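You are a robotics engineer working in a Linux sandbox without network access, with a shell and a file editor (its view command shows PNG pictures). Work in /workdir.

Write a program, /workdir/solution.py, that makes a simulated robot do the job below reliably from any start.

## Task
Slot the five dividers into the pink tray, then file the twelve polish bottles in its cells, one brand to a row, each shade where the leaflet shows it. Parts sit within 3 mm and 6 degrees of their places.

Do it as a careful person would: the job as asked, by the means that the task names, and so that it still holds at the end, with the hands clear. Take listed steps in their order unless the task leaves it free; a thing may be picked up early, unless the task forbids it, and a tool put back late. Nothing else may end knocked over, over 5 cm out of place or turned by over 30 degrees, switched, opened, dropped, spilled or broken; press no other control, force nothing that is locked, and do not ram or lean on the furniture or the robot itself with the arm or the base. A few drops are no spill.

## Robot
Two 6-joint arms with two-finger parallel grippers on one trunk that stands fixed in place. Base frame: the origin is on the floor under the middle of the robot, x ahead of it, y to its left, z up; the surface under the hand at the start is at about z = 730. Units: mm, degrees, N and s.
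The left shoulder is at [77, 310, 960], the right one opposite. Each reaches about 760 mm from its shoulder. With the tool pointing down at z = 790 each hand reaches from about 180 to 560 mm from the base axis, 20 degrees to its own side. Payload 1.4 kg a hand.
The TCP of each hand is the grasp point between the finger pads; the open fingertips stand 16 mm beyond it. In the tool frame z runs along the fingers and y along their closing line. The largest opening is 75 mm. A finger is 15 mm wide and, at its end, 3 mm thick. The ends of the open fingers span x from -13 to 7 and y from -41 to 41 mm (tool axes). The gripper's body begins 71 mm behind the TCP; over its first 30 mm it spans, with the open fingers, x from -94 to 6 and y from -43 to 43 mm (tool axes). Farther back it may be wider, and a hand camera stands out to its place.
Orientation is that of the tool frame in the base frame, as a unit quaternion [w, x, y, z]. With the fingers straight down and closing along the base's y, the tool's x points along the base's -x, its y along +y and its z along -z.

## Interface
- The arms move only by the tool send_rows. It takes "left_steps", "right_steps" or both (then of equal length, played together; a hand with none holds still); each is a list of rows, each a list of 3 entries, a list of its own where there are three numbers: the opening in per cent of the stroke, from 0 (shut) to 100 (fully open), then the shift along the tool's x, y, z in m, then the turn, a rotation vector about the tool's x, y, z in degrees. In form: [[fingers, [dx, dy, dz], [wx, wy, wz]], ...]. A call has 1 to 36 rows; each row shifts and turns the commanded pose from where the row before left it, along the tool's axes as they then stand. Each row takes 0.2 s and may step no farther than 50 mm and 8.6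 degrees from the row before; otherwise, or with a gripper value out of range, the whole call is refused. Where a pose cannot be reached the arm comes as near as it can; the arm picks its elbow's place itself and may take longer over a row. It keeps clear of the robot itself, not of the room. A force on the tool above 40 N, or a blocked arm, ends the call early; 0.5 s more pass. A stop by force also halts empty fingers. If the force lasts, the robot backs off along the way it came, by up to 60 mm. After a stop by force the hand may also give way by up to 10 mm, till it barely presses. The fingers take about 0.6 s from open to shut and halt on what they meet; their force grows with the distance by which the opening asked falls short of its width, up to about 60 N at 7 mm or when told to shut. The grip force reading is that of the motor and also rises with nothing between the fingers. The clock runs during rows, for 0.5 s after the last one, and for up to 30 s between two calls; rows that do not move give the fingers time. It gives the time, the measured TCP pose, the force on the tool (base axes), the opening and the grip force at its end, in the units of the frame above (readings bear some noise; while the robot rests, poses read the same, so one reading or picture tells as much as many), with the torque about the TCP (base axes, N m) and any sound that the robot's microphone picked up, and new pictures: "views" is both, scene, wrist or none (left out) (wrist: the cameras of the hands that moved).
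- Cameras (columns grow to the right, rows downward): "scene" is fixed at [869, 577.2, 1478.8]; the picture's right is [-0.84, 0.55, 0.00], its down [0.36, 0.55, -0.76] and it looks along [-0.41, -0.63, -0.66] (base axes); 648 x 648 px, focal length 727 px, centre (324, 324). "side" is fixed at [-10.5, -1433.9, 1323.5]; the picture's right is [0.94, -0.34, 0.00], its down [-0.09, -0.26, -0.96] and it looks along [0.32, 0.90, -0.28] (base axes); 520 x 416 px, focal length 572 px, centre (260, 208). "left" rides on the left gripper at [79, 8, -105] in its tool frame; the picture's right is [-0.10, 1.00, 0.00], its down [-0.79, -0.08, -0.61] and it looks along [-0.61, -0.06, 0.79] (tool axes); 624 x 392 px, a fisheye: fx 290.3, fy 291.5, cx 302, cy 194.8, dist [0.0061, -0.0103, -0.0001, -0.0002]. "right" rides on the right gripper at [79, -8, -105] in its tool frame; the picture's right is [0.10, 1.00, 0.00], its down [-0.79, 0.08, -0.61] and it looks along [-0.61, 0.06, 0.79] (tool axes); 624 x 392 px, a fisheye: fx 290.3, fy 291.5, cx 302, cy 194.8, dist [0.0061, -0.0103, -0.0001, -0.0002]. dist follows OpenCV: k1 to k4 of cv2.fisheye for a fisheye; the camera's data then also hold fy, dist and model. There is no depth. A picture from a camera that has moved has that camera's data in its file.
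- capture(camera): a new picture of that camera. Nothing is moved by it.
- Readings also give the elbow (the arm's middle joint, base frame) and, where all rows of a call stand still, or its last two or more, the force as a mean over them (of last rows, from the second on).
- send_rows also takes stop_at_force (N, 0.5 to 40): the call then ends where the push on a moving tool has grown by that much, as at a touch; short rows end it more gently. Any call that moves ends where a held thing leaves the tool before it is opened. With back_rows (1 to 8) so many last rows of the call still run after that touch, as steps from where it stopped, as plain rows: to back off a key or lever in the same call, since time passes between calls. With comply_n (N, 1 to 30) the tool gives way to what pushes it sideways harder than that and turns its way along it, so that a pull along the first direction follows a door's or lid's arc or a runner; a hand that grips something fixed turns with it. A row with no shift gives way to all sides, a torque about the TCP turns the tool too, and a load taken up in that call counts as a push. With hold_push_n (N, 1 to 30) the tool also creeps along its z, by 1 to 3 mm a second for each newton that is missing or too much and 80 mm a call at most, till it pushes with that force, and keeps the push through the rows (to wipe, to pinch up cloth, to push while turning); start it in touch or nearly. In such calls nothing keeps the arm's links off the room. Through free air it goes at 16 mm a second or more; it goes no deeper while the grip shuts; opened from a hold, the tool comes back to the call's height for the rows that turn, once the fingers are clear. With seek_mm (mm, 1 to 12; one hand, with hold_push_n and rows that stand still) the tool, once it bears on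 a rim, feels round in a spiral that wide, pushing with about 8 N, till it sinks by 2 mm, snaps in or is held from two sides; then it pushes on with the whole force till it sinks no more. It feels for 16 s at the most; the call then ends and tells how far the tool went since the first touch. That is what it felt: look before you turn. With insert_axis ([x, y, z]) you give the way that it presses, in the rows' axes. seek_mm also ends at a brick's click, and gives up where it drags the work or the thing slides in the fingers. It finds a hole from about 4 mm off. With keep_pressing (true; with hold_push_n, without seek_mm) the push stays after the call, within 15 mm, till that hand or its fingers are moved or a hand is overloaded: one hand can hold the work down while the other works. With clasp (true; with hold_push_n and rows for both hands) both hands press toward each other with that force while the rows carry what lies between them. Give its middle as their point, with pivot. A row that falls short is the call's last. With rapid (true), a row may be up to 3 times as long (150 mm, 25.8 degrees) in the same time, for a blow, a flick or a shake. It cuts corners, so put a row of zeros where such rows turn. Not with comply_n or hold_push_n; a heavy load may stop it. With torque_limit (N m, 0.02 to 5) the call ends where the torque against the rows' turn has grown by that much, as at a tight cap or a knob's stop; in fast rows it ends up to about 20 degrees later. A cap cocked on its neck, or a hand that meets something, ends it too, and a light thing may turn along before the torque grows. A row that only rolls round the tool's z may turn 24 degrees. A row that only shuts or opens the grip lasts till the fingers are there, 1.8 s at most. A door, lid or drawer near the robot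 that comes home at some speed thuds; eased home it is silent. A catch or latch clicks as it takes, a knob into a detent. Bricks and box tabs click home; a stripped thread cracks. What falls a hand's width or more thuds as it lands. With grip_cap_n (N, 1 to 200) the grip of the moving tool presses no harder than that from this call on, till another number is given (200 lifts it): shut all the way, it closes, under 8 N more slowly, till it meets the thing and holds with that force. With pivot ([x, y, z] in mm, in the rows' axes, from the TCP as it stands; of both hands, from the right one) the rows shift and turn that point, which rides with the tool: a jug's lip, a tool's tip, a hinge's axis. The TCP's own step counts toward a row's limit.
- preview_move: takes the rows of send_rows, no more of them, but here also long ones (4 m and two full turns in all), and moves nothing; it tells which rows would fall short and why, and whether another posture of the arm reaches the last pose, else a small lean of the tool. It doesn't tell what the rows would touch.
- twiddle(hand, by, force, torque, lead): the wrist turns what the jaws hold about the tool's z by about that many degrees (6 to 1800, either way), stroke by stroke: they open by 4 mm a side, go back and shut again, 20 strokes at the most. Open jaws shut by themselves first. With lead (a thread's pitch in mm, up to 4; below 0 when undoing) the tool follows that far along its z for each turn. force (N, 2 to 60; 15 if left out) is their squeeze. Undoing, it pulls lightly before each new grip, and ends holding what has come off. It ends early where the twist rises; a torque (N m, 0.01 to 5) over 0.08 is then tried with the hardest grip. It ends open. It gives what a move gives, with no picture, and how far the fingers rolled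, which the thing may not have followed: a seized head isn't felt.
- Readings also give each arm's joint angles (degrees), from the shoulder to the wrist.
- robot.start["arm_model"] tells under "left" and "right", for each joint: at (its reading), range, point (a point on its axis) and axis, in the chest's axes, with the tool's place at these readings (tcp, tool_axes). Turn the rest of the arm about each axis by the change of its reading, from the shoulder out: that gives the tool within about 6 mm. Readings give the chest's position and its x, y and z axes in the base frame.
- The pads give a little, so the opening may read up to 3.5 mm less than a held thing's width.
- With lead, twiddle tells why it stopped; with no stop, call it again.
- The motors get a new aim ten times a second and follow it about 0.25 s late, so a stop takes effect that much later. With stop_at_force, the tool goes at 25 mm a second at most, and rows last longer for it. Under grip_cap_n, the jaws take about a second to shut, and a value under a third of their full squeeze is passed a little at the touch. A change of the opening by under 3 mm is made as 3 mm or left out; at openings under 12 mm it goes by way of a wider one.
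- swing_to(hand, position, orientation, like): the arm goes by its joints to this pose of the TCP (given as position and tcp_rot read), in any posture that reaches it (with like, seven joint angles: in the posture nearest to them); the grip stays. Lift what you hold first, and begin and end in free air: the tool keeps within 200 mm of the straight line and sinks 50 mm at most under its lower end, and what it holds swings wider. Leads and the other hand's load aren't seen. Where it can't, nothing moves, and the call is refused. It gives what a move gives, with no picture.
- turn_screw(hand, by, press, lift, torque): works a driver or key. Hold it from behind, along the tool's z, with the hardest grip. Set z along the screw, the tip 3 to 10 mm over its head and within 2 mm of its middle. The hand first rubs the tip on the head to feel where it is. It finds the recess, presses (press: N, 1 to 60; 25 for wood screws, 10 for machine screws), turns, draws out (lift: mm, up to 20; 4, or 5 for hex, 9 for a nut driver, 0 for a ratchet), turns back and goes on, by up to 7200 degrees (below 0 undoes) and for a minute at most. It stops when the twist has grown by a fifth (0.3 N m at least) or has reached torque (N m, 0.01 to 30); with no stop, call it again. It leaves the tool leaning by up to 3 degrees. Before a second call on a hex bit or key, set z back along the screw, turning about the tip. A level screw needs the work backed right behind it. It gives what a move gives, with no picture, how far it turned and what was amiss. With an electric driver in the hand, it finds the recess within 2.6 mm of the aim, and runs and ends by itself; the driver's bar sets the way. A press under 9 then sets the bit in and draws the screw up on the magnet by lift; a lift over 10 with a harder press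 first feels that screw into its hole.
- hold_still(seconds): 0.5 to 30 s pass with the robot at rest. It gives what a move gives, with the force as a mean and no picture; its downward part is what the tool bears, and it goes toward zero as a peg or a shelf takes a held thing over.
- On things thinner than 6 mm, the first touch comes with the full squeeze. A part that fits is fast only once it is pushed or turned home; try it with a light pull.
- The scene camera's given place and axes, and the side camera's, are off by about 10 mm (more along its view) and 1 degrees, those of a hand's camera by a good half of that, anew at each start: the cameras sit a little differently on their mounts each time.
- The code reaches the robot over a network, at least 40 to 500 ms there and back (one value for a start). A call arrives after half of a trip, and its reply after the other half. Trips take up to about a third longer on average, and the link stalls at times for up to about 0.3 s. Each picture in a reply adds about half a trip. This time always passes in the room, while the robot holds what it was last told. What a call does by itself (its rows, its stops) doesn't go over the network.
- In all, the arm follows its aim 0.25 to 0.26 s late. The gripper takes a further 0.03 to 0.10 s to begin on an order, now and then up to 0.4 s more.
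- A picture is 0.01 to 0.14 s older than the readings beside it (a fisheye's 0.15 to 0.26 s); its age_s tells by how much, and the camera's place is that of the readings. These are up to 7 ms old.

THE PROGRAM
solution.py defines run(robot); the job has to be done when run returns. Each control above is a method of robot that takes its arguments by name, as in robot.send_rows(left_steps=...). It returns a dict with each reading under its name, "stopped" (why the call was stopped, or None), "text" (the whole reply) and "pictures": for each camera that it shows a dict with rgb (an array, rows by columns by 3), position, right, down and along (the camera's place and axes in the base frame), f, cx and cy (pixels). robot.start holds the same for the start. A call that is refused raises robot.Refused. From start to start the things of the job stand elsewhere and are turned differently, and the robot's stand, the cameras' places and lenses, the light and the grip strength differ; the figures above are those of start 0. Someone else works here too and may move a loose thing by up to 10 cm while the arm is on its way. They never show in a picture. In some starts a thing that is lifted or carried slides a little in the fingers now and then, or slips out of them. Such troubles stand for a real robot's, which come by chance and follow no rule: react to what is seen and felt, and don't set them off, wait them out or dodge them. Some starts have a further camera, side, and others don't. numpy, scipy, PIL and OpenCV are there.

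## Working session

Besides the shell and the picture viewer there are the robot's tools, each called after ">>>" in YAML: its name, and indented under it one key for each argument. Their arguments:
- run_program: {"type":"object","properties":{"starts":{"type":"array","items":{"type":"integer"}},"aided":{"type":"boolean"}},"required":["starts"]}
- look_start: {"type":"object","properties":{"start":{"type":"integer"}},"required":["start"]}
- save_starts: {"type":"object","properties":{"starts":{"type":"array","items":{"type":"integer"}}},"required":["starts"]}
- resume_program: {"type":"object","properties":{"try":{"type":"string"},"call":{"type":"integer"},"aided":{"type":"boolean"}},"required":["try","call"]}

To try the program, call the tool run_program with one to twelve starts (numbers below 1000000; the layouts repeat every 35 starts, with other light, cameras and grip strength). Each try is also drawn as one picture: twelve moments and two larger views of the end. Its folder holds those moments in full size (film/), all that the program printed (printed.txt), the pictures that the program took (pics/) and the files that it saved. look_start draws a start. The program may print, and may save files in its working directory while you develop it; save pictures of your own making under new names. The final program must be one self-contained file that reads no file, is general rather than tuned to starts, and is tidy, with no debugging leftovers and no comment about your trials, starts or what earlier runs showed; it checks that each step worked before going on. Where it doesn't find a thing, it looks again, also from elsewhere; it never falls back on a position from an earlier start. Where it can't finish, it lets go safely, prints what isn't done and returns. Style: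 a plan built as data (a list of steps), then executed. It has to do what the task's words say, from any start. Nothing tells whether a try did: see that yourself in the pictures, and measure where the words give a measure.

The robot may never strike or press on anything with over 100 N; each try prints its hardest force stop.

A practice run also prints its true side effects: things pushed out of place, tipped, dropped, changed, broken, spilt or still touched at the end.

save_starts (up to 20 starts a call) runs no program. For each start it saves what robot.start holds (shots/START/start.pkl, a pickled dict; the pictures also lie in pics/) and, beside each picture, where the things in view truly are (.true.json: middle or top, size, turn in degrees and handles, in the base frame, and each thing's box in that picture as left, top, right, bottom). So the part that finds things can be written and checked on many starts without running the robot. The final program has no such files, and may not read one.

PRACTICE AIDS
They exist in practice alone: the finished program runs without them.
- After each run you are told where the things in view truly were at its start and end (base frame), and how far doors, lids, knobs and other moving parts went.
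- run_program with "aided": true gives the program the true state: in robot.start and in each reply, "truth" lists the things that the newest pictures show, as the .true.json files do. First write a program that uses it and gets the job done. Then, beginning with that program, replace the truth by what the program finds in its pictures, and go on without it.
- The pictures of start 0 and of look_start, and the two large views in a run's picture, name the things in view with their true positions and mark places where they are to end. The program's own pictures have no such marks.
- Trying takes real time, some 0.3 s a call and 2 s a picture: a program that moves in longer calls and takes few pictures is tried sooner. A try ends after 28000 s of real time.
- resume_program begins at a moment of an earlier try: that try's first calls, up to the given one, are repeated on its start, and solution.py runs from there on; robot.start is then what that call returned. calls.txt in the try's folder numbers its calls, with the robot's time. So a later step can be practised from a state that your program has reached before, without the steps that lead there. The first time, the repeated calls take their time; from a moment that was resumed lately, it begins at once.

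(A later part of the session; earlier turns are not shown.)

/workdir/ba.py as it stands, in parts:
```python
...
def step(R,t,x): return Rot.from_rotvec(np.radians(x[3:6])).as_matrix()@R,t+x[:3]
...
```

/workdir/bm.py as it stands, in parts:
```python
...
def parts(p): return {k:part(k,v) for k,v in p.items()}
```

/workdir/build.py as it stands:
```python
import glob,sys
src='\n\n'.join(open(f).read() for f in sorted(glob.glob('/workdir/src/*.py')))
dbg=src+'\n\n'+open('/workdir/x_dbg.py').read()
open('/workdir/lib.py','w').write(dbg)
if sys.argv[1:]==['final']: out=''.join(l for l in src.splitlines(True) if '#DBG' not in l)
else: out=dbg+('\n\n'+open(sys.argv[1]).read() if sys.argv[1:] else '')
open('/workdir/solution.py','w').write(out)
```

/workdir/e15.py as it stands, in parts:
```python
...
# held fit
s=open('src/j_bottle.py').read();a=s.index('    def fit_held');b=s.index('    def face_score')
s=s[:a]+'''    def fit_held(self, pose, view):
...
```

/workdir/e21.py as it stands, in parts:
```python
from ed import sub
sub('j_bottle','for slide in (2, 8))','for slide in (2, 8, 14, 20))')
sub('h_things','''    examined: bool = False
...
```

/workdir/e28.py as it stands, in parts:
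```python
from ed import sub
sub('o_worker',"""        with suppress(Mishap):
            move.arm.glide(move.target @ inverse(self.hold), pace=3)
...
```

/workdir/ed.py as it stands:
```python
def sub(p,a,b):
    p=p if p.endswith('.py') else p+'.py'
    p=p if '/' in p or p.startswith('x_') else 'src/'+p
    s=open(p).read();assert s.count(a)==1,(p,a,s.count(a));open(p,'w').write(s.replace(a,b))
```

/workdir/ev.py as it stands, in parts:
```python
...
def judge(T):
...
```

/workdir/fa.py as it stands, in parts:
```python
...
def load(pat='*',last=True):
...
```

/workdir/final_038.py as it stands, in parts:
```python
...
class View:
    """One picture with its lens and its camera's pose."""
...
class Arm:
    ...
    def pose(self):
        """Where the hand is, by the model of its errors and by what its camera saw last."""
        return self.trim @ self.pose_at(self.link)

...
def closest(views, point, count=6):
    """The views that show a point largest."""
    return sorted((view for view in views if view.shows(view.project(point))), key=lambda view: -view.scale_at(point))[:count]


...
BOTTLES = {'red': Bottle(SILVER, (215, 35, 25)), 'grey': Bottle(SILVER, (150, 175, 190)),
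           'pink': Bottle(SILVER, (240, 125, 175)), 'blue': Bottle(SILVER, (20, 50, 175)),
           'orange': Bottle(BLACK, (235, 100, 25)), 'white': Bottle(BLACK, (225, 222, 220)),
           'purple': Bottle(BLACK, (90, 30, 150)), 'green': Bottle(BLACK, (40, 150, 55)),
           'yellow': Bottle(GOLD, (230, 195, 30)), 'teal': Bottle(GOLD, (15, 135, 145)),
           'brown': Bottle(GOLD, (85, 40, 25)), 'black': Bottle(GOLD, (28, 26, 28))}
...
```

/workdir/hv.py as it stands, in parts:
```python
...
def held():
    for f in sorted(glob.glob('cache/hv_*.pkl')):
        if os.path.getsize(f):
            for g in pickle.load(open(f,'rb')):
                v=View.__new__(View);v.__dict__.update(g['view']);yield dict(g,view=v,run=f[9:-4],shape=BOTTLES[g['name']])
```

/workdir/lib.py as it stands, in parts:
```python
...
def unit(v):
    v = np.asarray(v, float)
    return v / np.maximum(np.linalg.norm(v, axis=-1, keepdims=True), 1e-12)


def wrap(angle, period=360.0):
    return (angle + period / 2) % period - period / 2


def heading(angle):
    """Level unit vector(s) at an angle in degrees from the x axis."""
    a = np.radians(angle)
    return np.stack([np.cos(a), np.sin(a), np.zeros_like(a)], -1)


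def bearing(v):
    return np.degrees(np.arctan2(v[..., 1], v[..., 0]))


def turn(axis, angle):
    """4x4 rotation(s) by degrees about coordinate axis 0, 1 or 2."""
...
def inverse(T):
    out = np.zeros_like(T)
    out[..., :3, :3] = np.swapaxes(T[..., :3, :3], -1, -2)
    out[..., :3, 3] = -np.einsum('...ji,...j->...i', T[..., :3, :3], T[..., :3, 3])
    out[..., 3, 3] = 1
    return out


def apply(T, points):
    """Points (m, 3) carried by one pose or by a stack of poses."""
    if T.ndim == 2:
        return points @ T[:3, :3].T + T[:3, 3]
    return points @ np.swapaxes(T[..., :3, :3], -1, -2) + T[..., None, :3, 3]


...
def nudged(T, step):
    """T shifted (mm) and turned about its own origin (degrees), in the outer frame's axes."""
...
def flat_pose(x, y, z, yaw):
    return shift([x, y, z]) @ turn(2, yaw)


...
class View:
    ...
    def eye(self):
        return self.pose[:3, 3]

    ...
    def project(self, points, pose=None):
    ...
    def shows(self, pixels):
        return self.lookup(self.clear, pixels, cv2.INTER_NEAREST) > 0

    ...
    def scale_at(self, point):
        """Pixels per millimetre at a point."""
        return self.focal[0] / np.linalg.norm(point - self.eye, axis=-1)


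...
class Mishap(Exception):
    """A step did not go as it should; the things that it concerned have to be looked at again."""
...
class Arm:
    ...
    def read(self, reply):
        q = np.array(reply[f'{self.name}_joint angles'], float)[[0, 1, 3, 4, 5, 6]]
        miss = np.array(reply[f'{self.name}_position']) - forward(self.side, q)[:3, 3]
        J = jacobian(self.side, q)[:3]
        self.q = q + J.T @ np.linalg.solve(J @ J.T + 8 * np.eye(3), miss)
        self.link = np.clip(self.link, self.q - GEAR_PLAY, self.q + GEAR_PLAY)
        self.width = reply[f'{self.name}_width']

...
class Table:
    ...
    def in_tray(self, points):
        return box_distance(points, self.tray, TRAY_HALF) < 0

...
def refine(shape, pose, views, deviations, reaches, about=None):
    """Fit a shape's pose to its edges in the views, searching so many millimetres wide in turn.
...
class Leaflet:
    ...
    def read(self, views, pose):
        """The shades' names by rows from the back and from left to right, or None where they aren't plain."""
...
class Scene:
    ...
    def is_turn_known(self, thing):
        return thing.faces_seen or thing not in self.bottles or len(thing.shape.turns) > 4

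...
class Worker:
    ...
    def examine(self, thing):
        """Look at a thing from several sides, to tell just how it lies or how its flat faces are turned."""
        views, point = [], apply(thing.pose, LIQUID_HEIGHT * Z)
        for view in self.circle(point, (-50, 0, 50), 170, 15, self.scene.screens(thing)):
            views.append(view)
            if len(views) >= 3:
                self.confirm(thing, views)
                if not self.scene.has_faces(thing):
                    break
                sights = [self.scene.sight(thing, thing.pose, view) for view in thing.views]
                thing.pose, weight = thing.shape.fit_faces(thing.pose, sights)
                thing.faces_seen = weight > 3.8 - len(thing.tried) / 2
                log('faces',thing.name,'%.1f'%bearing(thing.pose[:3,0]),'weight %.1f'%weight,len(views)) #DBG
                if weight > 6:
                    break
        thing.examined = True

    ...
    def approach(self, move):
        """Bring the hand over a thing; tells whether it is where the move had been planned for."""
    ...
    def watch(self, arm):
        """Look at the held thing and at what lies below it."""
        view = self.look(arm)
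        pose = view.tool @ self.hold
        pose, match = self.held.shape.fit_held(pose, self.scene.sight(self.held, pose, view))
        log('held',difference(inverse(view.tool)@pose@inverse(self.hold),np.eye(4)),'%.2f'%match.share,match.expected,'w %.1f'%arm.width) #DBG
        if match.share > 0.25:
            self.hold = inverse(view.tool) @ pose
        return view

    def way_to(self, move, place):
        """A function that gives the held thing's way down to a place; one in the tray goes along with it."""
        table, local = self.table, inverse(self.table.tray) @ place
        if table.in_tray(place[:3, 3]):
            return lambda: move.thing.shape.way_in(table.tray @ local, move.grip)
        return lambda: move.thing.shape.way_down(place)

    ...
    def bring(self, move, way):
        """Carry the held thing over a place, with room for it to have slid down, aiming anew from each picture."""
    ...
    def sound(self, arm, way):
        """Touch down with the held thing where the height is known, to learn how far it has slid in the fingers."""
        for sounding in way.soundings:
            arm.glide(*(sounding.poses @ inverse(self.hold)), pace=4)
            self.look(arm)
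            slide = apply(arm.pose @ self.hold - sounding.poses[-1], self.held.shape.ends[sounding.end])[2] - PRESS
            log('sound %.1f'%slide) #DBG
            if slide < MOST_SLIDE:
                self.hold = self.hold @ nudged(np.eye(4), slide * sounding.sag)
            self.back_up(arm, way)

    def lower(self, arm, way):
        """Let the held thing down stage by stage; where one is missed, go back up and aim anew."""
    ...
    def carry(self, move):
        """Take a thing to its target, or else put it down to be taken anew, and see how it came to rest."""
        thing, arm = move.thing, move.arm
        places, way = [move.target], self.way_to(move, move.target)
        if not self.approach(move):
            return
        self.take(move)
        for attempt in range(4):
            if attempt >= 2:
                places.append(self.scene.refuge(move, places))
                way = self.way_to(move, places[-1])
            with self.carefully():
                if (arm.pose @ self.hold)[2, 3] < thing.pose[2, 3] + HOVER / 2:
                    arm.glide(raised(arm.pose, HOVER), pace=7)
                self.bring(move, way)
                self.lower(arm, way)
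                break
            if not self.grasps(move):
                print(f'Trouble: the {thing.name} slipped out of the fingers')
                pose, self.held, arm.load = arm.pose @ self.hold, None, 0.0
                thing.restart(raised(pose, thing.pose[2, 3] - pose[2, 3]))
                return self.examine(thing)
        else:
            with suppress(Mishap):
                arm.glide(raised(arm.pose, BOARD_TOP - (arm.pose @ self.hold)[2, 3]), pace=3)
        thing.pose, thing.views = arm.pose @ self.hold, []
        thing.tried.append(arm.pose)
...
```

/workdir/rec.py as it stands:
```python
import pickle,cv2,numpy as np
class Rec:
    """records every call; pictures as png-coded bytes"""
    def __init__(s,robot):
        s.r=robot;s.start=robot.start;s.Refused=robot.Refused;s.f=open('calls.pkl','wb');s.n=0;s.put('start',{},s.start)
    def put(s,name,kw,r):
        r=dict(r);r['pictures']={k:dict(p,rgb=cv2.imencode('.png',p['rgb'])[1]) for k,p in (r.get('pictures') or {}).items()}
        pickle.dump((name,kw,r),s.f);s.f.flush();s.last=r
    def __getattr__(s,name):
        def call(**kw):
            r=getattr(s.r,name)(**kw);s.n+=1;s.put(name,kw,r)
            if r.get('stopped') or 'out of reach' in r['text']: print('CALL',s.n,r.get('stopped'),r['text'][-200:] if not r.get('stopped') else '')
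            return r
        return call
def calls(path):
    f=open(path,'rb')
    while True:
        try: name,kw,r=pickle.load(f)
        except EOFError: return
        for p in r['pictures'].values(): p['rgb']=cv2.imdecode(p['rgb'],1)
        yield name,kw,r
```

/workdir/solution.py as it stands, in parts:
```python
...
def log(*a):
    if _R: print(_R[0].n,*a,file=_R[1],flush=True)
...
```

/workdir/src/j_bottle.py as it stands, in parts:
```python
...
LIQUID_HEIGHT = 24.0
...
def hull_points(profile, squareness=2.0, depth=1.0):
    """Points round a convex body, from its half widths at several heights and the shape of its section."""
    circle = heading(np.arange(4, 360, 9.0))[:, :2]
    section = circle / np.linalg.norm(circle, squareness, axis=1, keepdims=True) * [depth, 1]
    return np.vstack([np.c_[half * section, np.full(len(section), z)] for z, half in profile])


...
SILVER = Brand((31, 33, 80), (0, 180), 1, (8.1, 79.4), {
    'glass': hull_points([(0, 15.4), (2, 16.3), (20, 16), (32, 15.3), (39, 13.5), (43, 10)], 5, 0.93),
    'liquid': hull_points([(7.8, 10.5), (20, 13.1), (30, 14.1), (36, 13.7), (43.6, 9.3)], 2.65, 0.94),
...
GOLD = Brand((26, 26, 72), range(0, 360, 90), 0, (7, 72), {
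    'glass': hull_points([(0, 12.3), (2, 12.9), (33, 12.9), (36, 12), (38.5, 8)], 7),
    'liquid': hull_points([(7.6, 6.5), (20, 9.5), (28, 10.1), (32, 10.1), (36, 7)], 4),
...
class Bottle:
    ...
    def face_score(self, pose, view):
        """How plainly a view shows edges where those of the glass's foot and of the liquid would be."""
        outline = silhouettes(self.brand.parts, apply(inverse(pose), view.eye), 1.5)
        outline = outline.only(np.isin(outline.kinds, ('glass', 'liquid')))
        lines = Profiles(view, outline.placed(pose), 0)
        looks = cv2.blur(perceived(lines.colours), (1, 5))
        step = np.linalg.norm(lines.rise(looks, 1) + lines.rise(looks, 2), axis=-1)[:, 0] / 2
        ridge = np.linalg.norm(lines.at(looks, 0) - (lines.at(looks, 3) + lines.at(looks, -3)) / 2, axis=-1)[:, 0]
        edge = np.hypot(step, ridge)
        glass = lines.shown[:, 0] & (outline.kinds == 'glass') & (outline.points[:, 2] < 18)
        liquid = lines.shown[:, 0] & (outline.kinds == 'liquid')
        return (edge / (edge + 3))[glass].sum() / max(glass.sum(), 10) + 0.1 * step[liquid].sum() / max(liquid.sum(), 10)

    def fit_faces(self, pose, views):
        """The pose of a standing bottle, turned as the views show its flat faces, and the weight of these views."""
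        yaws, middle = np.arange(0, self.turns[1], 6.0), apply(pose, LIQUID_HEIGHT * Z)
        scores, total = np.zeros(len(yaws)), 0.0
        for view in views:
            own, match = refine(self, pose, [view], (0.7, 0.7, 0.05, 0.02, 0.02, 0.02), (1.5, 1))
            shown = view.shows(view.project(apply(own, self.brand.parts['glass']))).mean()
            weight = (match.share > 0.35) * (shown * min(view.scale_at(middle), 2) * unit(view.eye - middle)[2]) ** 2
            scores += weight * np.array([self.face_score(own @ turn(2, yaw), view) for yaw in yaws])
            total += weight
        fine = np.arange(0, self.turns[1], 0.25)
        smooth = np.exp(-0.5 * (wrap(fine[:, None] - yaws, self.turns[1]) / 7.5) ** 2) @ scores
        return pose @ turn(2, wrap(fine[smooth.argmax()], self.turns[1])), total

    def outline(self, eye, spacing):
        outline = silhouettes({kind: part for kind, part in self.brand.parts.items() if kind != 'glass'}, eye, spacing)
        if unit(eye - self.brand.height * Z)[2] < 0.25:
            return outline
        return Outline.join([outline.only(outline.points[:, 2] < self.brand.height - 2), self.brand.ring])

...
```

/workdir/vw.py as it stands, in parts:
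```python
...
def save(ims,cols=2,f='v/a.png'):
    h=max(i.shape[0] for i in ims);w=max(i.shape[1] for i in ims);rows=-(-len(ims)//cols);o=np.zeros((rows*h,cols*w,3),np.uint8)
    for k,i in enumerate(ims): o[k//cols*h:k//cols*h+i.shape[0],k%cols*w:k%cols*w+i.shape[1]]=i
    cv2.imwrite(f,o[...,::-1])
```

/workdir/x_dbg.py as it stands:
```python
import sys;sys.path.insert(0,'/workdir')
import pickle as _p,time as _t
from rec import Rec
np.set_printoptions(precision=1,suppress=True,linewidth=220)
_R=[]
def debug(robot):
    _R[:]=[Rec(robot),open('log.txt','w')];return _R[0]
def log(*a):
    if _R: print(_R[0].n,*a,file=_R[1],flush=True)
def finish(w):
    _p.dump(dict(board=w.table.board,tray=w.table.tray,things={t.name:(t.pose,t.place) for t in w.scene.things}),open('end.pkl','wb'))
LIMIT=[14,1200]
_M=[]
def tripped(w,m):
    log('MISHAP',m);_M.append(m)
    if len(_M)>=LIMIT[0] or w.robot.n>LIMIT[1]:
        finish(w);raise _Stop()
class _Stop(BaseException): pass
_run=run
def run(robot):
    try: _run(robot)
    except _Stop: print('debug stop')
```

View /workdir/z_w.png

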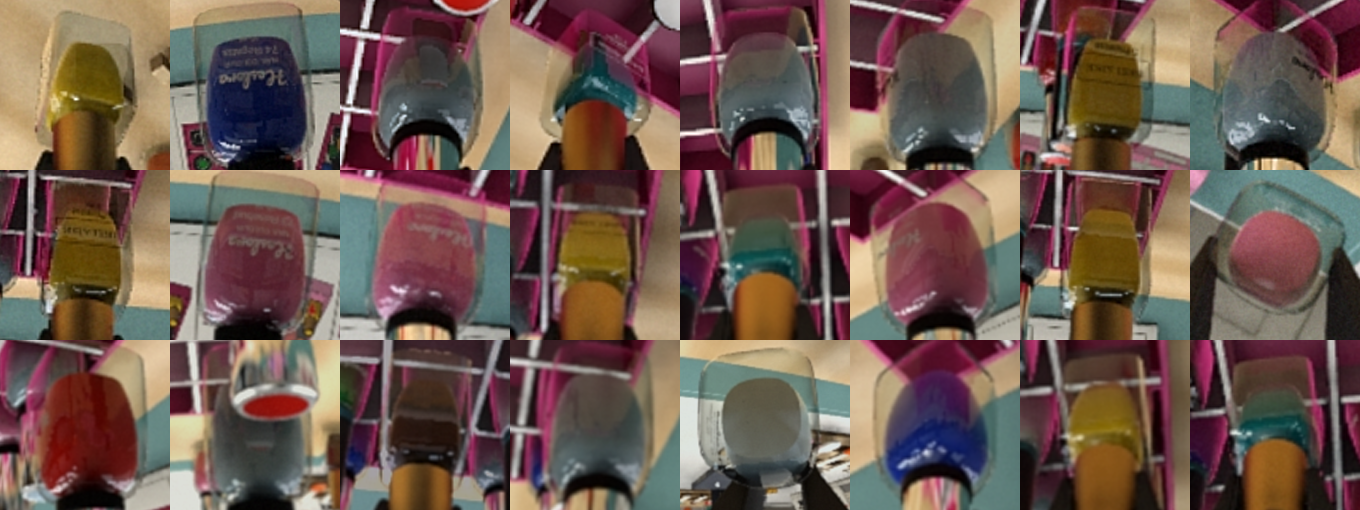

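```bash
cd /workdir && export OMP_NUM_THREADS=1 OPENBLAS_NUM_THREADS=1 && cat > e29.py <<'EOF'
from ed import sub
sub('j_bottle','''    """Points round a convex body, from its half widths at several heights and the shape of its section."""
    circle = heading(np.arange(4, 360, 9.0))[:, :2]
    section = circle / np.linalg.norm(circle, squareness, axis=1, keepdims=True) * [depth, 1]
    return np.vstack([np.c_[half * section, np.full(len(section), z)] for z, half in profile])
''','''    """Points round a convex body, from its half widths at several heights and the shape of its sections there."""
    circle = heading(np.arange(4, 360, 9.0))
    return np.vstack([half * circle / np.linalg.norm(circle, order, axis=1, keepdims=True) * [depth, 1, 0] + z * Z
                      for (z, half), order in zip(profile, np.broadcast_to(squareness, len(profile)))])
''')
sub('j_bottle',"hull_points([(0, 15.4), (2, 16.3), (20, 16), (32, 15.3), (39, 13.5), (43, 10)], 5, 0.93)",
"hull_points([(0.3, 15.65), (10, 15.8), (22, 16.15), (32, 15.4), (39, 13), (43, 10)], (5, 3.7, 3.4, 3.4, 2.6, 2), 0.943)")
sub('j_bottle',"hull_points([(0, 12.3), (2, 12.9), (33, 12.9), (36, 12), (38.5, 8)], 7)","hull_points([(0.7, 12.05), (22, 12.35), (33, 12.3), (36, 11.5), (38.5, 8)], 7)")
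sub('j_bottle','''"""How plainly a view shows edges where those of the glass's foot and of the liquid would be."""''','''"""How plainly a view shows a fine line where the glass would end, and an edge where the liquid would."""''')
sub('j_bottle','''        edge = np.hypot(step, ridge)
        glass = lines.shown[:, 0] & (outline.kinds == 'glass') & (outline.points[:, 2] < 18)
''','''        glass = lines.shown[:, 0] & (outline.kinds == 'glass') & (outline.points[:, 2] < 31)
''')
sub('j_bottle',"return (edge / (edge + 3))[glass].sum() / max(glass.sum(), 10) + 0.1 * step[liquid].sum() / max(liquid.sum(), 10)",
"return (ridge / (ridge + 3))[glass].sum() / max(glass.sum(), 10) + 0.05 * step[liquid].sum() / max(liquid.sum(), 10)")
s=open('src/j_bottle.py').read();a=s.index('    def fit_faces');b=s.index('    def outline(self, eye')
sub('j_bottle',s[a:b],'''    def fit_faces(self, pose, views):
        """The pose of a standing bottle, turned as the views show its flat faces, and the weight of what they show.

        Views from one direction share their weight, and it is less where a rival turn fits nearly as well."""
        period, middle = self.turns[1], apply(pose, LIQUID_HEIGHT * Z)
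        yaws, fine = np.arange(0, period, 6.0), np.arange(0, period, 0.25)
        sights, scores, weights = unit([view.eye - middle for view in views]), [], []
        for view, sight in zip(views, sights):
            own, match = refine(self, pose, [view], (0.7, 0.7, 0.05, 0.02, 0.02, 0.02), (1.5, 1))
            shown = view.shows(view.project(apply(own, self.brand.parts['glass']))).mean()
            weights.append((match.share > 0.35) * (shown * min(view.scale_at(middle), 2) * sight[2]) ** 2 + 1e-6)
            scores.append([self.face_score(own @ turn(2, yaw), view) for yaw in yaws])
        weights = np.square(weights) / (np.exp((sights @ sights.T - 1) / 0.015) @ weights)
        blur = np.exp(-0.5 * (wrap(fine[:, None] - yaws, period) / 7.5) ** 2)
        smooth = blur @ np.average(scores, 0, weights) / blur.sum(1)
        lead = smooth.max() - smooth[smooth.argmax() - len(fine) // 2]
        return pose @ turn(2, wrap(fine[smooth.argmax()], period)), weights.sum() * min(lead / 0.04, 1)

''')
sub('o_worker','''        views, point = [], apply(thing.pose, LIQUID_HEIGHT * Z)
''','''        earlier, views, point = thing.views, [], apply(thing.pose, LIQUID_HEIGHT * Z)
''')
sub('o_worker',"for view in thing.views]\n                thing.pose, weight","for view in earlier + views]\n                thing.pose, weight")
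sub('o_worker','''            self.hold = inverse(view.tool) @ pose
        return view
''','''            self.set_hold(inverse(view.tool) @ pose)
        return view

    def set_hold(self, hold):
        """A bottle that has slid far in the fingers may have turned too; after several takings that is put up with."""
        self.held.faces_seen &= np.linalg.norm((hold - self.hold)[:3, 3]) < 6 or len(self.held.tried) > 4
        self.hold = hold
''')
sub('o_worker',"self.hold = self.hold @ nudged(np.eye(4), slide * sounding.sag)","self.set_hold(self.hold @ nudged(np.eye(4), slide * sounding.sag))")
sub('o_worker','''        places, way = [move.target], self.way_to(move, move.target)
        if not self.approach(move):
''','''        places, way = [move.target], self.way_to(move, move.target)

        def may_have_turned():
            return len(places) == 1 and self.table.in_tray(move.target[:3, 3]) and not self.scene.is_turn_known(thing)

        if not self.approach(move):
''')
sub('o_worker',"            if attempt >= 2:\n","            if attempt >= 2 or may_have_turned():\n")
sub('o_worker','''                self.bring(move, way)
                self.lower(arm, way)
''','''                self.bring(move, way)
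                if may_have_turned():
                    raise Mishap(f'the {thing.name} slid in the fingers and may have turned')
                self.lower(arm, way)
''')
EOF
python3 e29.py && python3 build.py && cat > t178.py <<'EOF'
"""present fit_faces on the cached examinations, from the first pose"""
from fa import *
import sys
ERR=pickle.load(open('cache/faceerr.pkl','rb'));R=[]
for i,g in enumerate(load()):
    if i%2!=int(sys.argv[1]): continue
    b=g['shape'];start=g['pose']
    if b.turns[1]==180: start=flat_pose(*g['pose'][:3,3],bearing(g['out'][:3,0])+90)
    keep={}
    def tr(fr,ev,arg):
        if fr.f_code.co_name=='fit_faces':
            def loc(fr,ev,arg):
                if ev=='return': keep.update(fr.f_locals)
                return loc
            return loc
    sys.settrace(tr);p,w=b.fit_faces(start,g['views']);sys.settrace(None)
    R.append(dict(run=g['run'],name=g['name'],err=wrap(bearing(p[:3,0])-bearing(g['out'][:3,0])-ERR.get(i,0),b.turns[1]),known=i in ERR,w=w,old=g['weight'],lead=keep['lead'],W=keep['weights'].sum()))
pickle.dump(R,open('cache/t178_%s.pkl'%sys.argv[1],'wb'))
EOF
(timeout 570 python3 t178.py 0 & timeout 570 python3 t178.py 1; wait); cat > t179.py <<'EOF'
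import pickle,numpy as np
R=sum([pickle.load(open('cache/t178_%d.pkl'%k,'rb')) for k in (0,1)],[])
for n in ('red','grey','pink','blue','yellow','teal','brown','black'):
    r=[x for x in R if x['name']==n];g=lambda k:np.array([x[k] for x in r])
    print(n,len(r),'rms %.2f'%np.sqrt((g('err')**2).mean()),np.sort(np.abs(g('err')))[::-1][:2].round(1),'lead med %.3f'%np.median(g('lead')),np.sort(g('lead'))[:5].round(3),'W/old %.2f'%np.median(g('W')/g('old')),'w<6: %d w<3.8: %d'%((g('w')<6).sum(),(g('w')<3.8).sum()),'old %d %d'%((g('old')<6).sum(),(g('old')<3.8).sum()))
print([(x['run'],x['name'],round(x['err'],1),round(x['w'],1)) for x in R if abs(x['err'])>2.6])
EOF
python3 t179.py
```

```text
red 36 rms 0.79 [1.5 1.5] lead med 0.105 [0.039 0.043 0.048 0.05  0.063] W/old 0.84 w<6: 19 w<3.8: 3 old 13 1
grey 27 rms 1.10 [2. 2.] lead med 0.064 [0.016 0.025 0.031 0.033 0.034] W/old 0.80 w<6: 13 w<3.8: 5 old 5 0
pink 29 rms 1.69 [8.3 1.3] lead med 0.075 [0.02  0.042 0.045 0.052 0.058] W/old 0.83 w<6: 10 w<3.8: 1 old 3 0
blue 27 rms 0.66 [1.5 1.3] lead med 0.094 [0.025 0.061 0.065 0.068 0.074] W/old 0.83 w<6: 12 w<3.8: 0 old 2 0
yellow 29 rms 0.99 [3.5 1.4] lead med 0.277 [0.169 0.175 0.204 0.209 0.218] W/old 0.86 w<6: 8 w<3.8: 1 old 2 1
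teal 26 rms 0.75 [1.8 1.5] lead med 0.246 [0.125 0.171 0.175 0.187 0.201] W/old 0.85 w<6: 3 w<3.8: 0 old 1 0
brown 29 rms 1.39 [4.  2.2] lead med 0.220 [0.129 0.141 0.155 0.166 0.166] W/old 0.85 w<6: 7 w<3.8: 1 old 4 1
black 28 rms 2.51 [12.5  1.8] lead med 0.244 [0.033 0.122 0.147 0.17  0.203] W/old 0.89 w<6: 10 w<3.8: 2 old 3 1
[('035_start350', 'yellow', np.float64(-3.5), np.float64(7.7)), ('034_start377', 'pink', np.float64(8.3), np.float64(0.4)), ('037_start379', 'black', np.float64(12.5), np.float64(0.0)), ('037_start379', 'brown', np.float64(-4.0), np.float64(4.6))]/workdir/t179.py:5: RuntimeWarning: divide by zero encountered in divide
  print(n,len(r),'rms %.2f'%np.sqrt((g('err')**2).mean()),np.sort(np.abs(g('err')))[::-1][:2].round(1),'lead med %.3f'%np.median(g('lead')),np.sort(g('lead'))[:5].round(3),'W/old %.2f'%np.median(g('W')/g('old')),'w<6: %d w<3.8: %d'%((g('w')<6).sum(),(g('w')<3.8).sum()),'old %d %d'%((g('old')<6).sum(),(g('old')<3.8).sum()))
```

```bash
cd /workdir && export OMP_NUM_THREADS=1 OPENBLAS_NUM_THREADS=1 && cat > e30.py <<'EOF'
from ed import sub
sub('o_worker',"weight > 3.8 - len(thing.tried) / 2","weight > 3.3 - len(thing.tried) / 2")
sub('o_worker',"if weight > 6:","if weight > 5.5:")
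EOF
python3 e30.py && python3 build.py && cat > t180.py <<'EOF'
from fa import *
import importlib.util as u,sys
s=u.spec_from_file_location('old','final_038.py');old=u.module_from_spec(s);sys.modules['old']=old;s.loader.exec_module(old)
V,P,board=pickle.load(open('cache/pl_038_start401.pkl','rb'));pose=P['grey'];W=[]
for d in V:
    v=View.__new__(View);v.__dict__.update(d)
    if v.placed and v.n<260: W.append(v)
early=closest([v for v in W if v.n<255],apply(pose,40*Z),8);fresh=[v for v in W if v.n>=255];print([v.n for v in early],[v.n for v in fresh],bearing(board[:3,0]))
for yaw in (0,45,75,165):
    p=refine(BOTTLES['grey'],flat_pose(*pose[:3,3],yaw),fresh,(6,6,.05,.02,.02,.02),(5,3,2,1.5))[0]
    a=old.BOTTLES['grey'].fit_faces(p,closest(early+fresh,apply(pose,40*Z),8));b=BOTTLES['grey'].fit_faces(p,early+fresh)
    print(yaw,'old %.1f w%.1f new %.1f w%.1f'%(bearing(a[0][:3,0]),a[1],bearing(b[0][:3,0]),b[1]))
EOF
python3 t180.py
```

```text
[52, 58, 49, 17, 216, 219, 213, 110] [255, 257, 259] 0.0
0 old 73.7 w3.4 new 76.7 w2.1
45 old 74.0 w3.4 new 76.8 w1.5
75 old 73.5 w3.4 new 76.5 w1.8
165 old -106.0 w3.4 new 77.0 w2.0
```

```bash
cd /workdir && export OMP_NUM_THREADS=1 OPENBLAS_NUM_THREADS=1 && cat > t181.py <<'EOF'
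import pickle,numpy as np,cv2
from PIL import Image
V,P,board=pickle.load(open('cache/pl_038_start401.pkl','rb'));V=[d for d in V if d['n']>=255][:20];ims=[]
for d in V:
    im=cv2.resize(np.ascontiguousarray(d['rgb'][:300,100:520]),(280,200),interpolation=cv2.INTER_AREA);cv2.putText(im,str(d['n']),(4,190),0,.6,(255,255,0),2);ims.append(im)
Image.fromarray(np.vstack([np.hstack(ims[k:k+5]) for k in range(0,20,5)])).save('z_w.png')
EOF
python3 t181.py
```

```text
(no output)
```

View /workdir/z_w.png

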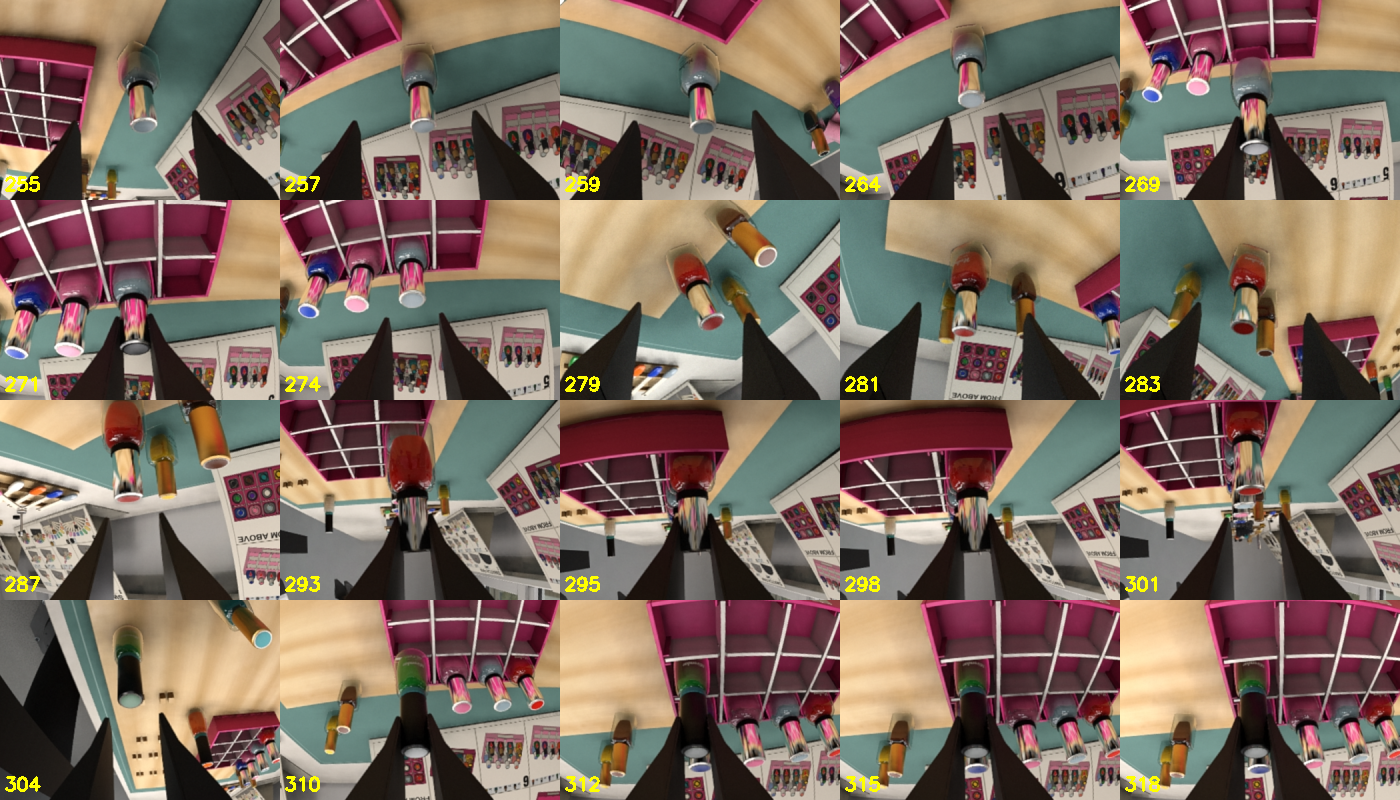

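>>> run_program:
  starts: [400,375,401,406,407,408]
  aided: true

```text
start 400: the program ran to its end; ended at 1027 s after 468 calls; force stops 0; side effects: none; picture: runs/040_start400/film.png
truly, at the start (base frame, mm): long divider middle [270.0, 170.0, 749.0], turned -90.0 degrees; long divider middle [307.0, 170.0, 749.0], turned -90.0 degrees; short divider middle [257.0, 0.0, 749.0], turned -90.0 degrees; short divider middle [290.0, 0.0, 749.0], turned -90.0 degrees; short divider middle [323.0, 0.0, 749.0], turned -90.0 degrees; polish bottle middle [516.0, -143.0, 776.0], turned 120.0 degrees; polish bottle middle [543.0, 241.0, 776.0], turned -91.0 degrees; polish bottle middle [433.0, -101.0, 776.0], turned 178.0 degrees; polish bottle middle [426.0, 350.0, 776.0], turned 174.0 degrees; polish bottle middle [420.0, 248.0, 778.0], turned 131.0 degrees; polish bottle middle [375.0, -244.0, 772.0], turned -179.0 degrees; polish bottle middle [544.0, 341.0, 778.0], turned -143.0 degrees; polish bottle middle [378.0, -106.0, 778.0], turned 177.0 degrees; polish bottle middle [597.0, -173.0, 766.0], turned 53.0 degrees; polish bottle middle [372.0, 305.0, 772.0], turned 171.0 degrees; polish bottle middle [510.0, -80.0, 772.0], turned -83.0 degrees
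truly, at the end (base frame, mm): long divider middle [431.0, 87.0, 753.0], turned -90.0 degrees; long divider middle [472.0, 87.0, 753.0], turned -90.0 degrees; short divider middle [452.0, 87.0, 753.0], turned 0.0 degrees; short divider middle [452.0, 128.0, 753.0], turned 0.0 degrees; short divider middle [451.0, 46.0, 753.0], turned 1.0 degrees; polish bottle middle [493.0, 149.0, 780.0], turned 90.0 degrees; polish bottle middle [491.0, 109.0, 780.0], turned -90.0 degrees; polish bottle middle [493.0, 66.0, 780.0], turned 90.0 degrees; polish bottle middle [492.0, 25.0, 780.0], turned 90.0 degrees; polish bottle middle [451.0, 147.0, 782.0], turned 147.0 degrees; polish bottle middle [452.0, 108.0, 782.0], turned 166.0 degrees; polish bottle middle [451.0, 65.0, 782.0], turned 127.0 degrees; polish bottle middle [451.0, 26.0, 782.0], turned -138.0 degrees; polish bottle middle [410.0, 149.0, 776.0], turned 88.0 degrees; polish bottle middle [409.0, 107.0, 776.0], turned -179.0 degrees; polish bottle middle [412.0, 67.0, 776.0], turned -90.0 degrees
All dividers and bottles are in their places.

start 375: the program ran to its end; ended at 1235 s after 485 calls; force stops 0; side effects: none; picture: runs/040_start375/film.png
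truly, at the start (base frame, mm): long divider middle [270.0, 170.0, 749.0], turned -90.0 degrees; long divider middle [307.0, 170.0, 749.0], turned -90.0 degrees; short divider middle [257.0, 0.0, 749.0], turned -90.0 degrees; short divider middle [290.0, 0.0, 749.0], turned -90.0 degrees; short divider middle [323.0, 0.0, 749.0], turned -90.0 degrees; polish bottle middle [437.0, -114.0, 776.0], turned -115.0 degrees; polish bottle middle [453.0, 271.0, 776.0], turned -67.0 degrees; polish bottle middle [462.0, -182.0, 776.0], turned 66.0 degrees; polish bottle middle [452.0, 336.0, 776.0], turned 30.0 degrees; polish bottle middle [344.0, 177.0, 778.0], turned -45.0 degrees; polish bottle middle [321.0, -186.0, 778.0], turned -166.0 degrees; polish bottle middle [528.0, 331.0, 778.0], turned -104.0 degrees; polish bottle middle [240.0, -105.0, 778.0], turned 79.0 degrees; polish bottle middle [615.0, -179.0, 743.0], turned -174.0 degrees; polish bottle middle [336.0, 360.0, 772.0], turned -29.0 degrees; polish bottle middle [575.0, -106.0, 766.0], turned 1.0 degrees
truly, at the end (base frame, mm): long divider middle [430.0, 86.0, 753.0], turned -90.0 degrees; long divider middle [471.0, 86.0, 753.0], turned -90.0 degrees; short divider middle [451.0, 44.0, 753.0], turned 0.0 degrees; short divider middle [451.0, 86.0, 753.0], turned 0.0 degrees; short divider middle [451.0, 126.0, 753.0], turned 0.0 degrees; polish bottle middle [491.0, 148.0, 780.0], turned -90.0 degrees; polish bottle middle [492.0, 107.0, 780.0], turned -91.0 degrees; polish bottle middle [491.0, 66.0, 780.0], turned 90.0 degrees; polish bottle middle [492.0, 24.0, 780.0], turned -90.0 degrees; polish bottle middle [452.0, 148.0, 782.0], turned 60.0 degrees; polish bottle middle [452.0, 106.0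, 782.0], turned 104.0 degrees; polish bottle middle [451.0, 65.0, 782.0], turned 166.0 degrees; polish bottle middle [450.0, 24.0, 782.0], turned 169.0 degrees; polish bottle middle [409.0, 148.0, 776.0], turned 89.0 degrees; polish bottle middle [409.0, 107.0, 776.0], turned -89.0 degrees; polish bottle middle [409.0, 65.0, 776.0], turned 90.0 degrees
Trouble: the brown slid in the fingers and may have turned
All dividers and bottles are in their places.

start 401: the program ran to its end; ended at 1232 s after 537 calls; force stops 0; side effects: none; picture: runs/040_start401/film.png
truly, at the start (base frame, mm): long divider middle [270.0, 170.0, 749.0], turned -90.0 degrees; long divider middle [307.0, 170.0, 749.0], turned -90.0 degrees; short divider middle [257.0, 0.0, 749.0], turned -90.0 degrees; short divider middle [290.0, 0.0, 749.0], turned -90.0 degrees; short divider middle [323.0, 0.0, 749.0], turned -90.0 degrees; polish bottle middle [529.0, -122.0, 776.0], turned -38.0 degrees; polish bottle middle [552.0, 167.0, 776.0], turned -15.0 degrees; polish bottle middle [589.0, -188.0, 770.0], turned -27.0 degrees; polish bottle middle [440.0, 325.0, 776.0], turned -76.0 degrees; polish bottle middle [353.0, 178.0, 778.0], turned -39.0 degrees; polish bottle middle [343.0, -156.0, 778.0], turned -51.0 degrees; polish bottle middle [493.0, 330.0, 778.0], turned 30.0 degrees; polish bottle middle [516.0, -267.0, 742.0], turned 3.0 degrees; polish bottle middle [594.0, -119.0, 766.0], turned -174.0 degrees; polish bottle middle [357.0, 351.0, 772.0], turned 37.0 degrees; polish bottle middle [528.0, -66.0, 772.0], turned 171.0 degrees
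truly, at the end (base frame, mm): long divider middle [431.0, 86.0, 753.0], turned -90.0 degrees; long divider middle [472.0, 86.0, 753.0], turned -90.0 degrees; short divider middle [452.0, 45.0, 753.0], turned 0.0 degrees; short divider middle [452.0, 127.0, 753.0], turned 0.0 degrees; short divider middle [452.0, 86.0, 753.0], turned 0.0 degrees; polish bottle middle [494.0, 148.0, 780.0], turned -89.0 degrees; polish bottle middle [493.0, 106.0, 780.0], turned -91.0 degrees; polish bottle middle [494.0, 66.0, 780.0], turned 90.0 degrees; polish bottle middle [492.0, 23.0, 780.0], turned -92.0 degrees; polish bottle middle [452.0, 147.0, 782.0], turned -97.0 degrees; polish bottle middle [452.0, 106.0, 782.0], turned 71.0 degrees; polish bottle middle [453.0, 65.0, 782.0], turned -74.0 degrees; polish bottle middle [452.0, 24.0, 782.0], turned -101.0 degrees; polish bottle middle [412.0, 149.0, 776.0], turned -180.0 degrees; polish bottle middle [410.0, 106.0, 776.0], turned 2.0 degrees; polish bottle middle [410.0, 66.0, 776.0], turned -179.0 degrees
All dividers and bottles are in their places.

start 406: the program ran to its end; ended at 1494 s after 601 calls; force stops 0; side effects: none; picture: runs/040_start406/film.png
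truly, at the start (base frame, mm): long divider middle [370.0, 170.0, 749.0], turned -90.0 degrees; long divider middle [407.0, 170.0, 749.0], turned -90.0 degrees; short divider middle [357.0, 0.0, 749.0], turned -90.0 degrees; short divider middle [390.0, 0.0, 749.0], turned -90.0 degrees; short divider middle [423.0, 0.0, 749.0], turned -90.0 degrees; polish bottle middle [540.0, -80.0, 776.0], turned -90.0 degrees; polish bottle middle [652.0, 143.0, 776.0], turned 171.0 degrees; polish bottle middle [700.0, -41.0, 745.0], turned 145.0 degrees; polish bottle middle [540.0, 325.0, 776.0], turned -76.0 degrees; polish bottle middle [457.0, 247.0, 778.0], turned 119.0 degrees; polish bottle middle [411.0, -261.0, 772.0], turned -144.0 degrees; polish bottle middle [626.0, 368.0, 778.0], turned -99.0 degrees; polish bottle middle [371.0, -114.0, 778.0], turned -86.0 degrees; polish bottle middle [601.0, -189.0, 772.0], turned 46.0 degrees; polish bottle middle [469.0, 338.0, 772.0], turned 39.0 degrees; polish bottle middle [627.0, -124.0, 772.0], turned 156.0 degrees
truly, at the end (base frame, mm): long divider middle [534.0, 88.0, 753.0], turned -90.0 degrees; long divider middle [493.0, 88.0, 753.0], turned -90.0 degrees; short divider middle [514.0, 129.0, 753.0], turned 0.0 degrees; short divider middle [514.0, 88.0, 753.0], turned 0.0 degrees; short divider middle [513.0, 47.0, 753.0], turned 0.0 degrees; polish bottle middle [554.0, 150.0, 780.0], turned -91.0 degrees; polish bottle middle [555.0, 110.0, 780.0], turned 91.0 degrees; polish bottle middle [553.0, 68.0, 780.0], turned 90.0 degrees; polish bottle middle [555.0, 27.0, 780.0], turned -89.0 degrees; polish bottle middle [514.0, 151.0, 782.0], turned 165.0 degrees; polish bottle middle [514.0, 108.0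, 782.0], turned -69.0 degrees; polish bottle middle [513.0, 68.0, 782.0], turned -99.0 degrees; polish bottle middle [512.0, 27.0, 782.0], turned -12.0 degrees; polish bottle middle [472.0, 149.0, 776.0], turned 1.0 degrees; polish bottle middle [472.0, 108.0, 776.0], turned 0.0 degrees; polish bottle middle [472.0, 66.0, 776.0], turned -179.0 degrees
CALL 382 stopped in row 7 (left hand): the held thing left the tool; the commanded pose is now the measured one 
Trouble: the left arm stopped short: stopped in row 7 (left hand): the held thing left the tool; the commanded pose is now the measured one
Trouble: the green slipped out of the fingers
All dividers and bottles are in their places.

start 407: the program ran to its end; ended at 1245 s after 533 calls; force stops 0; side effects: none; picture: runs/040_start407/film.png
truly, at the start (base frame, mm): long divider middle [270.0, 120.0, 749.0], turned -90.0 degrees; long divider middle [307.0, 120.0, 749.0], turned -90.0 degrees; short divider middle [257.0, -50.0, 749.0], turned -90.0 degrees; short divider middle [290.0, -50.0, 749.0], turned -90.0 degrees; short divider middle [323.0, -50.0, 749.0], turned -90.0 degrees; polish bottle middle [590.0, -129.0, 770.0], turned -91.0 degrees; polish bottle middle [464.0, 213.0, 776.0], turned -99.0 degrees; polish bottle middle [450.0, -182.0, 776.0], turned -137.0 degrees; polish bottle middle [416.0, 279.0, 776.0], turned 179.0 degrees; polish bottle middle [345.0, 141.0, 778.0], turned -59.0 degrees; polish bottle middle [376.0, -297.0, 772.0], turned -109.0 degrees; polish bottle middle [542.0, 301.0, 778.0], turned 29.0 degrees; polish bottle middle [520.0, -244.0, 778.0], turned -39.0 degrees; polish bottle middle [516.0, -167.0, 772.0], turned 15.0 degrees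; polish bottle middle [345.0, 292.0, 772.0], turned 152.0 degrees; polish bottle middle [586.0, -192.0, 766.0], turned -10.0 degrees
truly, at the end (base frame, mm): long divider middle [427.0, 36.0, 753.0], turned -90.0 degrees; long divider middle [469.0, 36.0, 753.0], turned -90.0 degrees; short divider middle [448.0, -5.0, 753.0], turned 0.0 degrees; short divider middle [448.0, 36.0, 753.0], turned 0.0 degrees; short divider middle [448.0, 77.0, 753.0], turned 0.0 degrees; polish bottle middle [490.0, 97.0, 780.0], turned -90.0 degrees; polish bottle middle [490.0, 55.0, 780.0], turned -91.0 degrees; polish bottle middle [489.0, 15.0, 780.0], turned -90.0 degrees; polish bottle middle [490.0, -26.0, 780.0], turned 90.0 degrees; polish bottle middle [450.0, 97.0, 782.0], turned 166.0 degrees; polish bottle middle [449.0, 55.0, 782.0], turned 41.0 degrees; polish bottle middle [449.0, 14.0, 782.0], turned 104.0 degrees; polish bottle middle [447.0, -25.0, 782.0], turned 95.0 degrees; polish bottle middle [408.0, 97.0, 776.0], turned 90.0 degrees; polish bottle middle [407.0, 56.0, 776.0], turned 180.0 degrees; polish bottle middle [409.0, 15.0, 776.0], turned 0.0 degrees
All dividers and bottles are in their places.

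start 408: the program ran to its end; ended at 1373 s after 556 calls; force stops 0; side effects: none; picture: runs/040_start408/film.png
truly, at the start (base frame, mm): long divider middle [320.0, 220.0, 749.0], turned -90.0 degrees; long divider middle [357.0, 220.0, 749.0], turned -90.0 degrees; short divider middle [307.0, 50.0, 749.0], turned -90.0 degrees; short divider middle [340.0, 50.0, 749.0], turned -90.0 degrees; short divider middle [373.0, 50.0, 749.0], turned -90.0 degrees; polish bottle middle [641.0, -17.0, 770.0], turned 44.0 degrees; polish bottle middle [556.0, 278.0, 776.0], turned 82.0 degrees; polish bottle middle [496.0, -32.0, 776.0], turned 68.0 degrees; polish bottle middle [502.0, 350.0, 776.0], turned 118.0 degrees; polish bottle middle [434.0, 275.0, 778.0], turned -45.0 degrees; polish bottle middle [417.0, -217.0, 742.0], turned 50.0 degrees; polish bottle middle [592.0, 407.0, 778.0], turned -124.0 degrees; polish bottle middle [620.0, -195.0, 772.0], turned 53.0 degrees; polish bottle middle [631.0, -70.0, 766.0], turned 97.0 degrees; polish bottle middle [420.0, 375.0, 772.0], turned -83.0 degrees; polish bottle middle [645.0, -119.0, 766.0], turned -138.0 degrees
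truly, at the end (base frame, mm): long divider middle [520.0, 136.0, 753.0], turned 90.0 degrees; long divider middle [480.0, 137.0, 753.0], turned -90.0 degrees; short divider middle [500.0, 137.0, 753.0], turned 0.0 degrees; short divider middle [500.0, 96.0, 753.0], turned 0.0 degrees; short divider middle [501.0, 178.0, 753.0], turned 0.0 degrees; polish bottle middle [540.0, 198.0, 780.0], turned 91.0 degrees; polish bottle middle [541.0, 157.0, 780.0], turned 90.0 degrees; polish bottle middle [541.0, 115.0, 780.0], turned 90.0 degrees; polish bottle middle [540.0, 75.0, 780.0], turned 89.0 degrees; polish bottle middle [501.0, 199.0, 782.0], turned -120.0 degrees; polish bottle middle [501.0, 159.0, 782.0], turned 152.0 degrees; polish bottle middle [502.0, 117.0, 782.0], turned 161.0 degrees; polish bottle middle [500.0, 77.0, 782.0], turned 54.0 degrees; polish bottle middle [461.0, 199.0, 776.0], turned 89.0 degrees; polish bottle middle [458.0, 158.0, 776.0], turned -180.0 degrees; polish bottle middle [460.0, 115.0, 776.0], turned -93.0 degrees
All dividers and bottles are in their places.
```

```bash
cd /workdir && export OMP_NUM_THREADS=1 OPENBLAS_NUM_THREADS=1; python3 ev.py 040; for s in 400 375 401 406 407 408; do echo $s $(grep " faces " runs/040_start$s/log.txt | awk '{printf "%s:%s/%s ",$3,$6,$7}'); done; grep -A12 "MISHAP" runs/040_start375/log.txt | grep -v " look " | cut -c1-130; grep -B3 "MISHAP" runs/040_start375/log.txt | cut -c1-130; grep -h " held " runs/040_start400/log.txt | awk -F'[][]' '{split($2,a," "); if (a[3]>4) print}'
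```

```text
040_start375 5d 11b yaw 0: 1.2/0 0.9/-1 1.2/0 0.2/0 1.5 1.2 0.2 0.8 1.2/-1 1.2/1 0.8/0
040_start400 5d 11b yaw 0: 0.7/-0 2.1/-0 0.7/-0 1.0/-0 1.6 0.7 1.6 0.9 0.8/-2 1.6/1 1.5/-0
040_start401 5d 11b yaw 0: 1.3/1 0.5/-1 1.3/0 1.7/-2 0.5 0.5 1.3 0.5 1.9/0 0.9/2 0.9/1
040_start406 5d 11b yaw 0: 0.8/-1 1.6/1 1.7/0 0.6/1 1.6 0.6 0.8 1.7 0.8/1 0.8/0 1.6/1
040_start407 5d 11b yaw 0: 1.1/0 1.8/-1 0.5/0 1.1/0 2.1 1.8 1.8 1.1 1.1/0 0.5/0 2.1/0
040_start408 5d 11b yaw 0: 1.2/1 0.4/0 1.3/0 1.2/-1 1.1 1.9 1.9 1.7 1.9/-1 1.4/0 1.5/-3
400 blue:5.6/3 pink:6.8/3 grey:5.3/3 grey:5.5/4 grey:5.6/5 red:6.3/3 black:10.8/3 brown:9.0/3 teal:12.0/3 yellow:5.8/3
375 blue:6.6/3 pink:7.4/3 grey:10.5/3 red:9.0/3 black:9.8/3 brown:5.9/3 brown:6.0/3 teal:8.8/3 yellow:10.2/3
401 blue:6.9/3 pink:6.7/3 grey:3.6/3 grey:2.9/4 grey:3.3/5 grey:6.6/6 red:9.1/3 black:6.9/3 brown:7.6/3 teal:9.9/3 yellow:8.1/3 yellow:6.2/3
406 yellow:4.4/3 yellow:5.0/4 yellow:5.1/5 yellow:5.2/6 blue:5.6/3 pink:4.9/3 pink:4.9/4 pink:5.0/5 pink:6.6/6 grey:1.1/3 grey:1.7/4 grey:1.2/5 grey:1.4/6 grey:5.6/3 red:10.8/3 black:5.1/3 black:7.0/4 brown:7.5/3 teal:11.6/3 yellow:10.6/3
407 pink:5.7/3 blue:6.9/3 grey:7.2/3 red:0.6/3 red:2.5/4 red:2.9/5 red:5.3/6 brown:7.9/3 black:7.9/3 teal:14.7/3 yellow:13.0/3
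408 blue:5.4/3 blue:5.7/4 pink:6.1/3 grey:6.5/3 red:3.6/3 red:5.5/4 black:6.6/3 brown:5.2/3 brown:5.2/4 brown:5.2/5 brown:5.3/6 teal:10.2/3 yellow:8.7/3
336 MISHAP the brown slid in the fingers and may have turned
339 held [-0.1 -0.   0.2 -0.  -0.   0. ] 0.64 73 w 16.5
339 over [-0.3 -0.9 -5.8 -0.2 -1.  -5.8]
341 held [-0. -0. -0.  0. -0.  0.] 0.00 0 w 16.5
341 down 1 [-0.4  0.4 -0.5 -0.2  0.3 -0.5] felt [-0.3  0.8 -0.7]
344 recognise brown [-0.1 -0.2  0.   0.1 -0.5  0. ] 0.75 87
350 recognise brown [ 0.4  0.5 -0.  -0.   0.  -0. ] 0.61 252
336 look right b0.67 t0.43 trim [-0.7 -0.6 -0.1  0.1 -0.2  0. ] tray [55.1  0.   0.1]
336 held [ 3.6 -0.1  4.9  0.   0.   0. ] 0.60 72 w 16.5
336 over [ 0.  -3.6 -7.7 -0.2 -3.6 -7.7]
336 MISHAP the brown slid in the fingers and may have turned
```

```bash
cd /workdir && export OMP_NUM_THREADS=1 OPENBLAS_NUM_THREADS=1 && python3 build.py final && python3 -c "import solution" && cp solution.py final_041.py && md5sum solution.py && awk 'length>138' solution.py; grep -c "DBG\|log(" solution.py; cat > ej.py <<'EOF'
"""judge pasted end truths: one line per start, 'start: x y yaw; ...' for 2 long, 3 short, 11 bottles"""
import sys
from ev import judge
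for l in sys.stdin:
    s,r=l.split(':');P=[[float(v) for v in p.split()] for p in r.split(';')]
    N=['long divider']*2+['short divider']*3+['bottle']*11;H=[26]*5+[80]*4+[84]*4+[72]*3
    print(s,judge([dict(name=n,centre=p[:2],yaw=p[2] if len(p)>2 else 0,size=[0,0,h],tilt=0) for n,h,p in zip(N,H,P)]))
EOF
```

```text
99257c9e9b625a7b0aad123ae8ad4a66  solution.py
2
```

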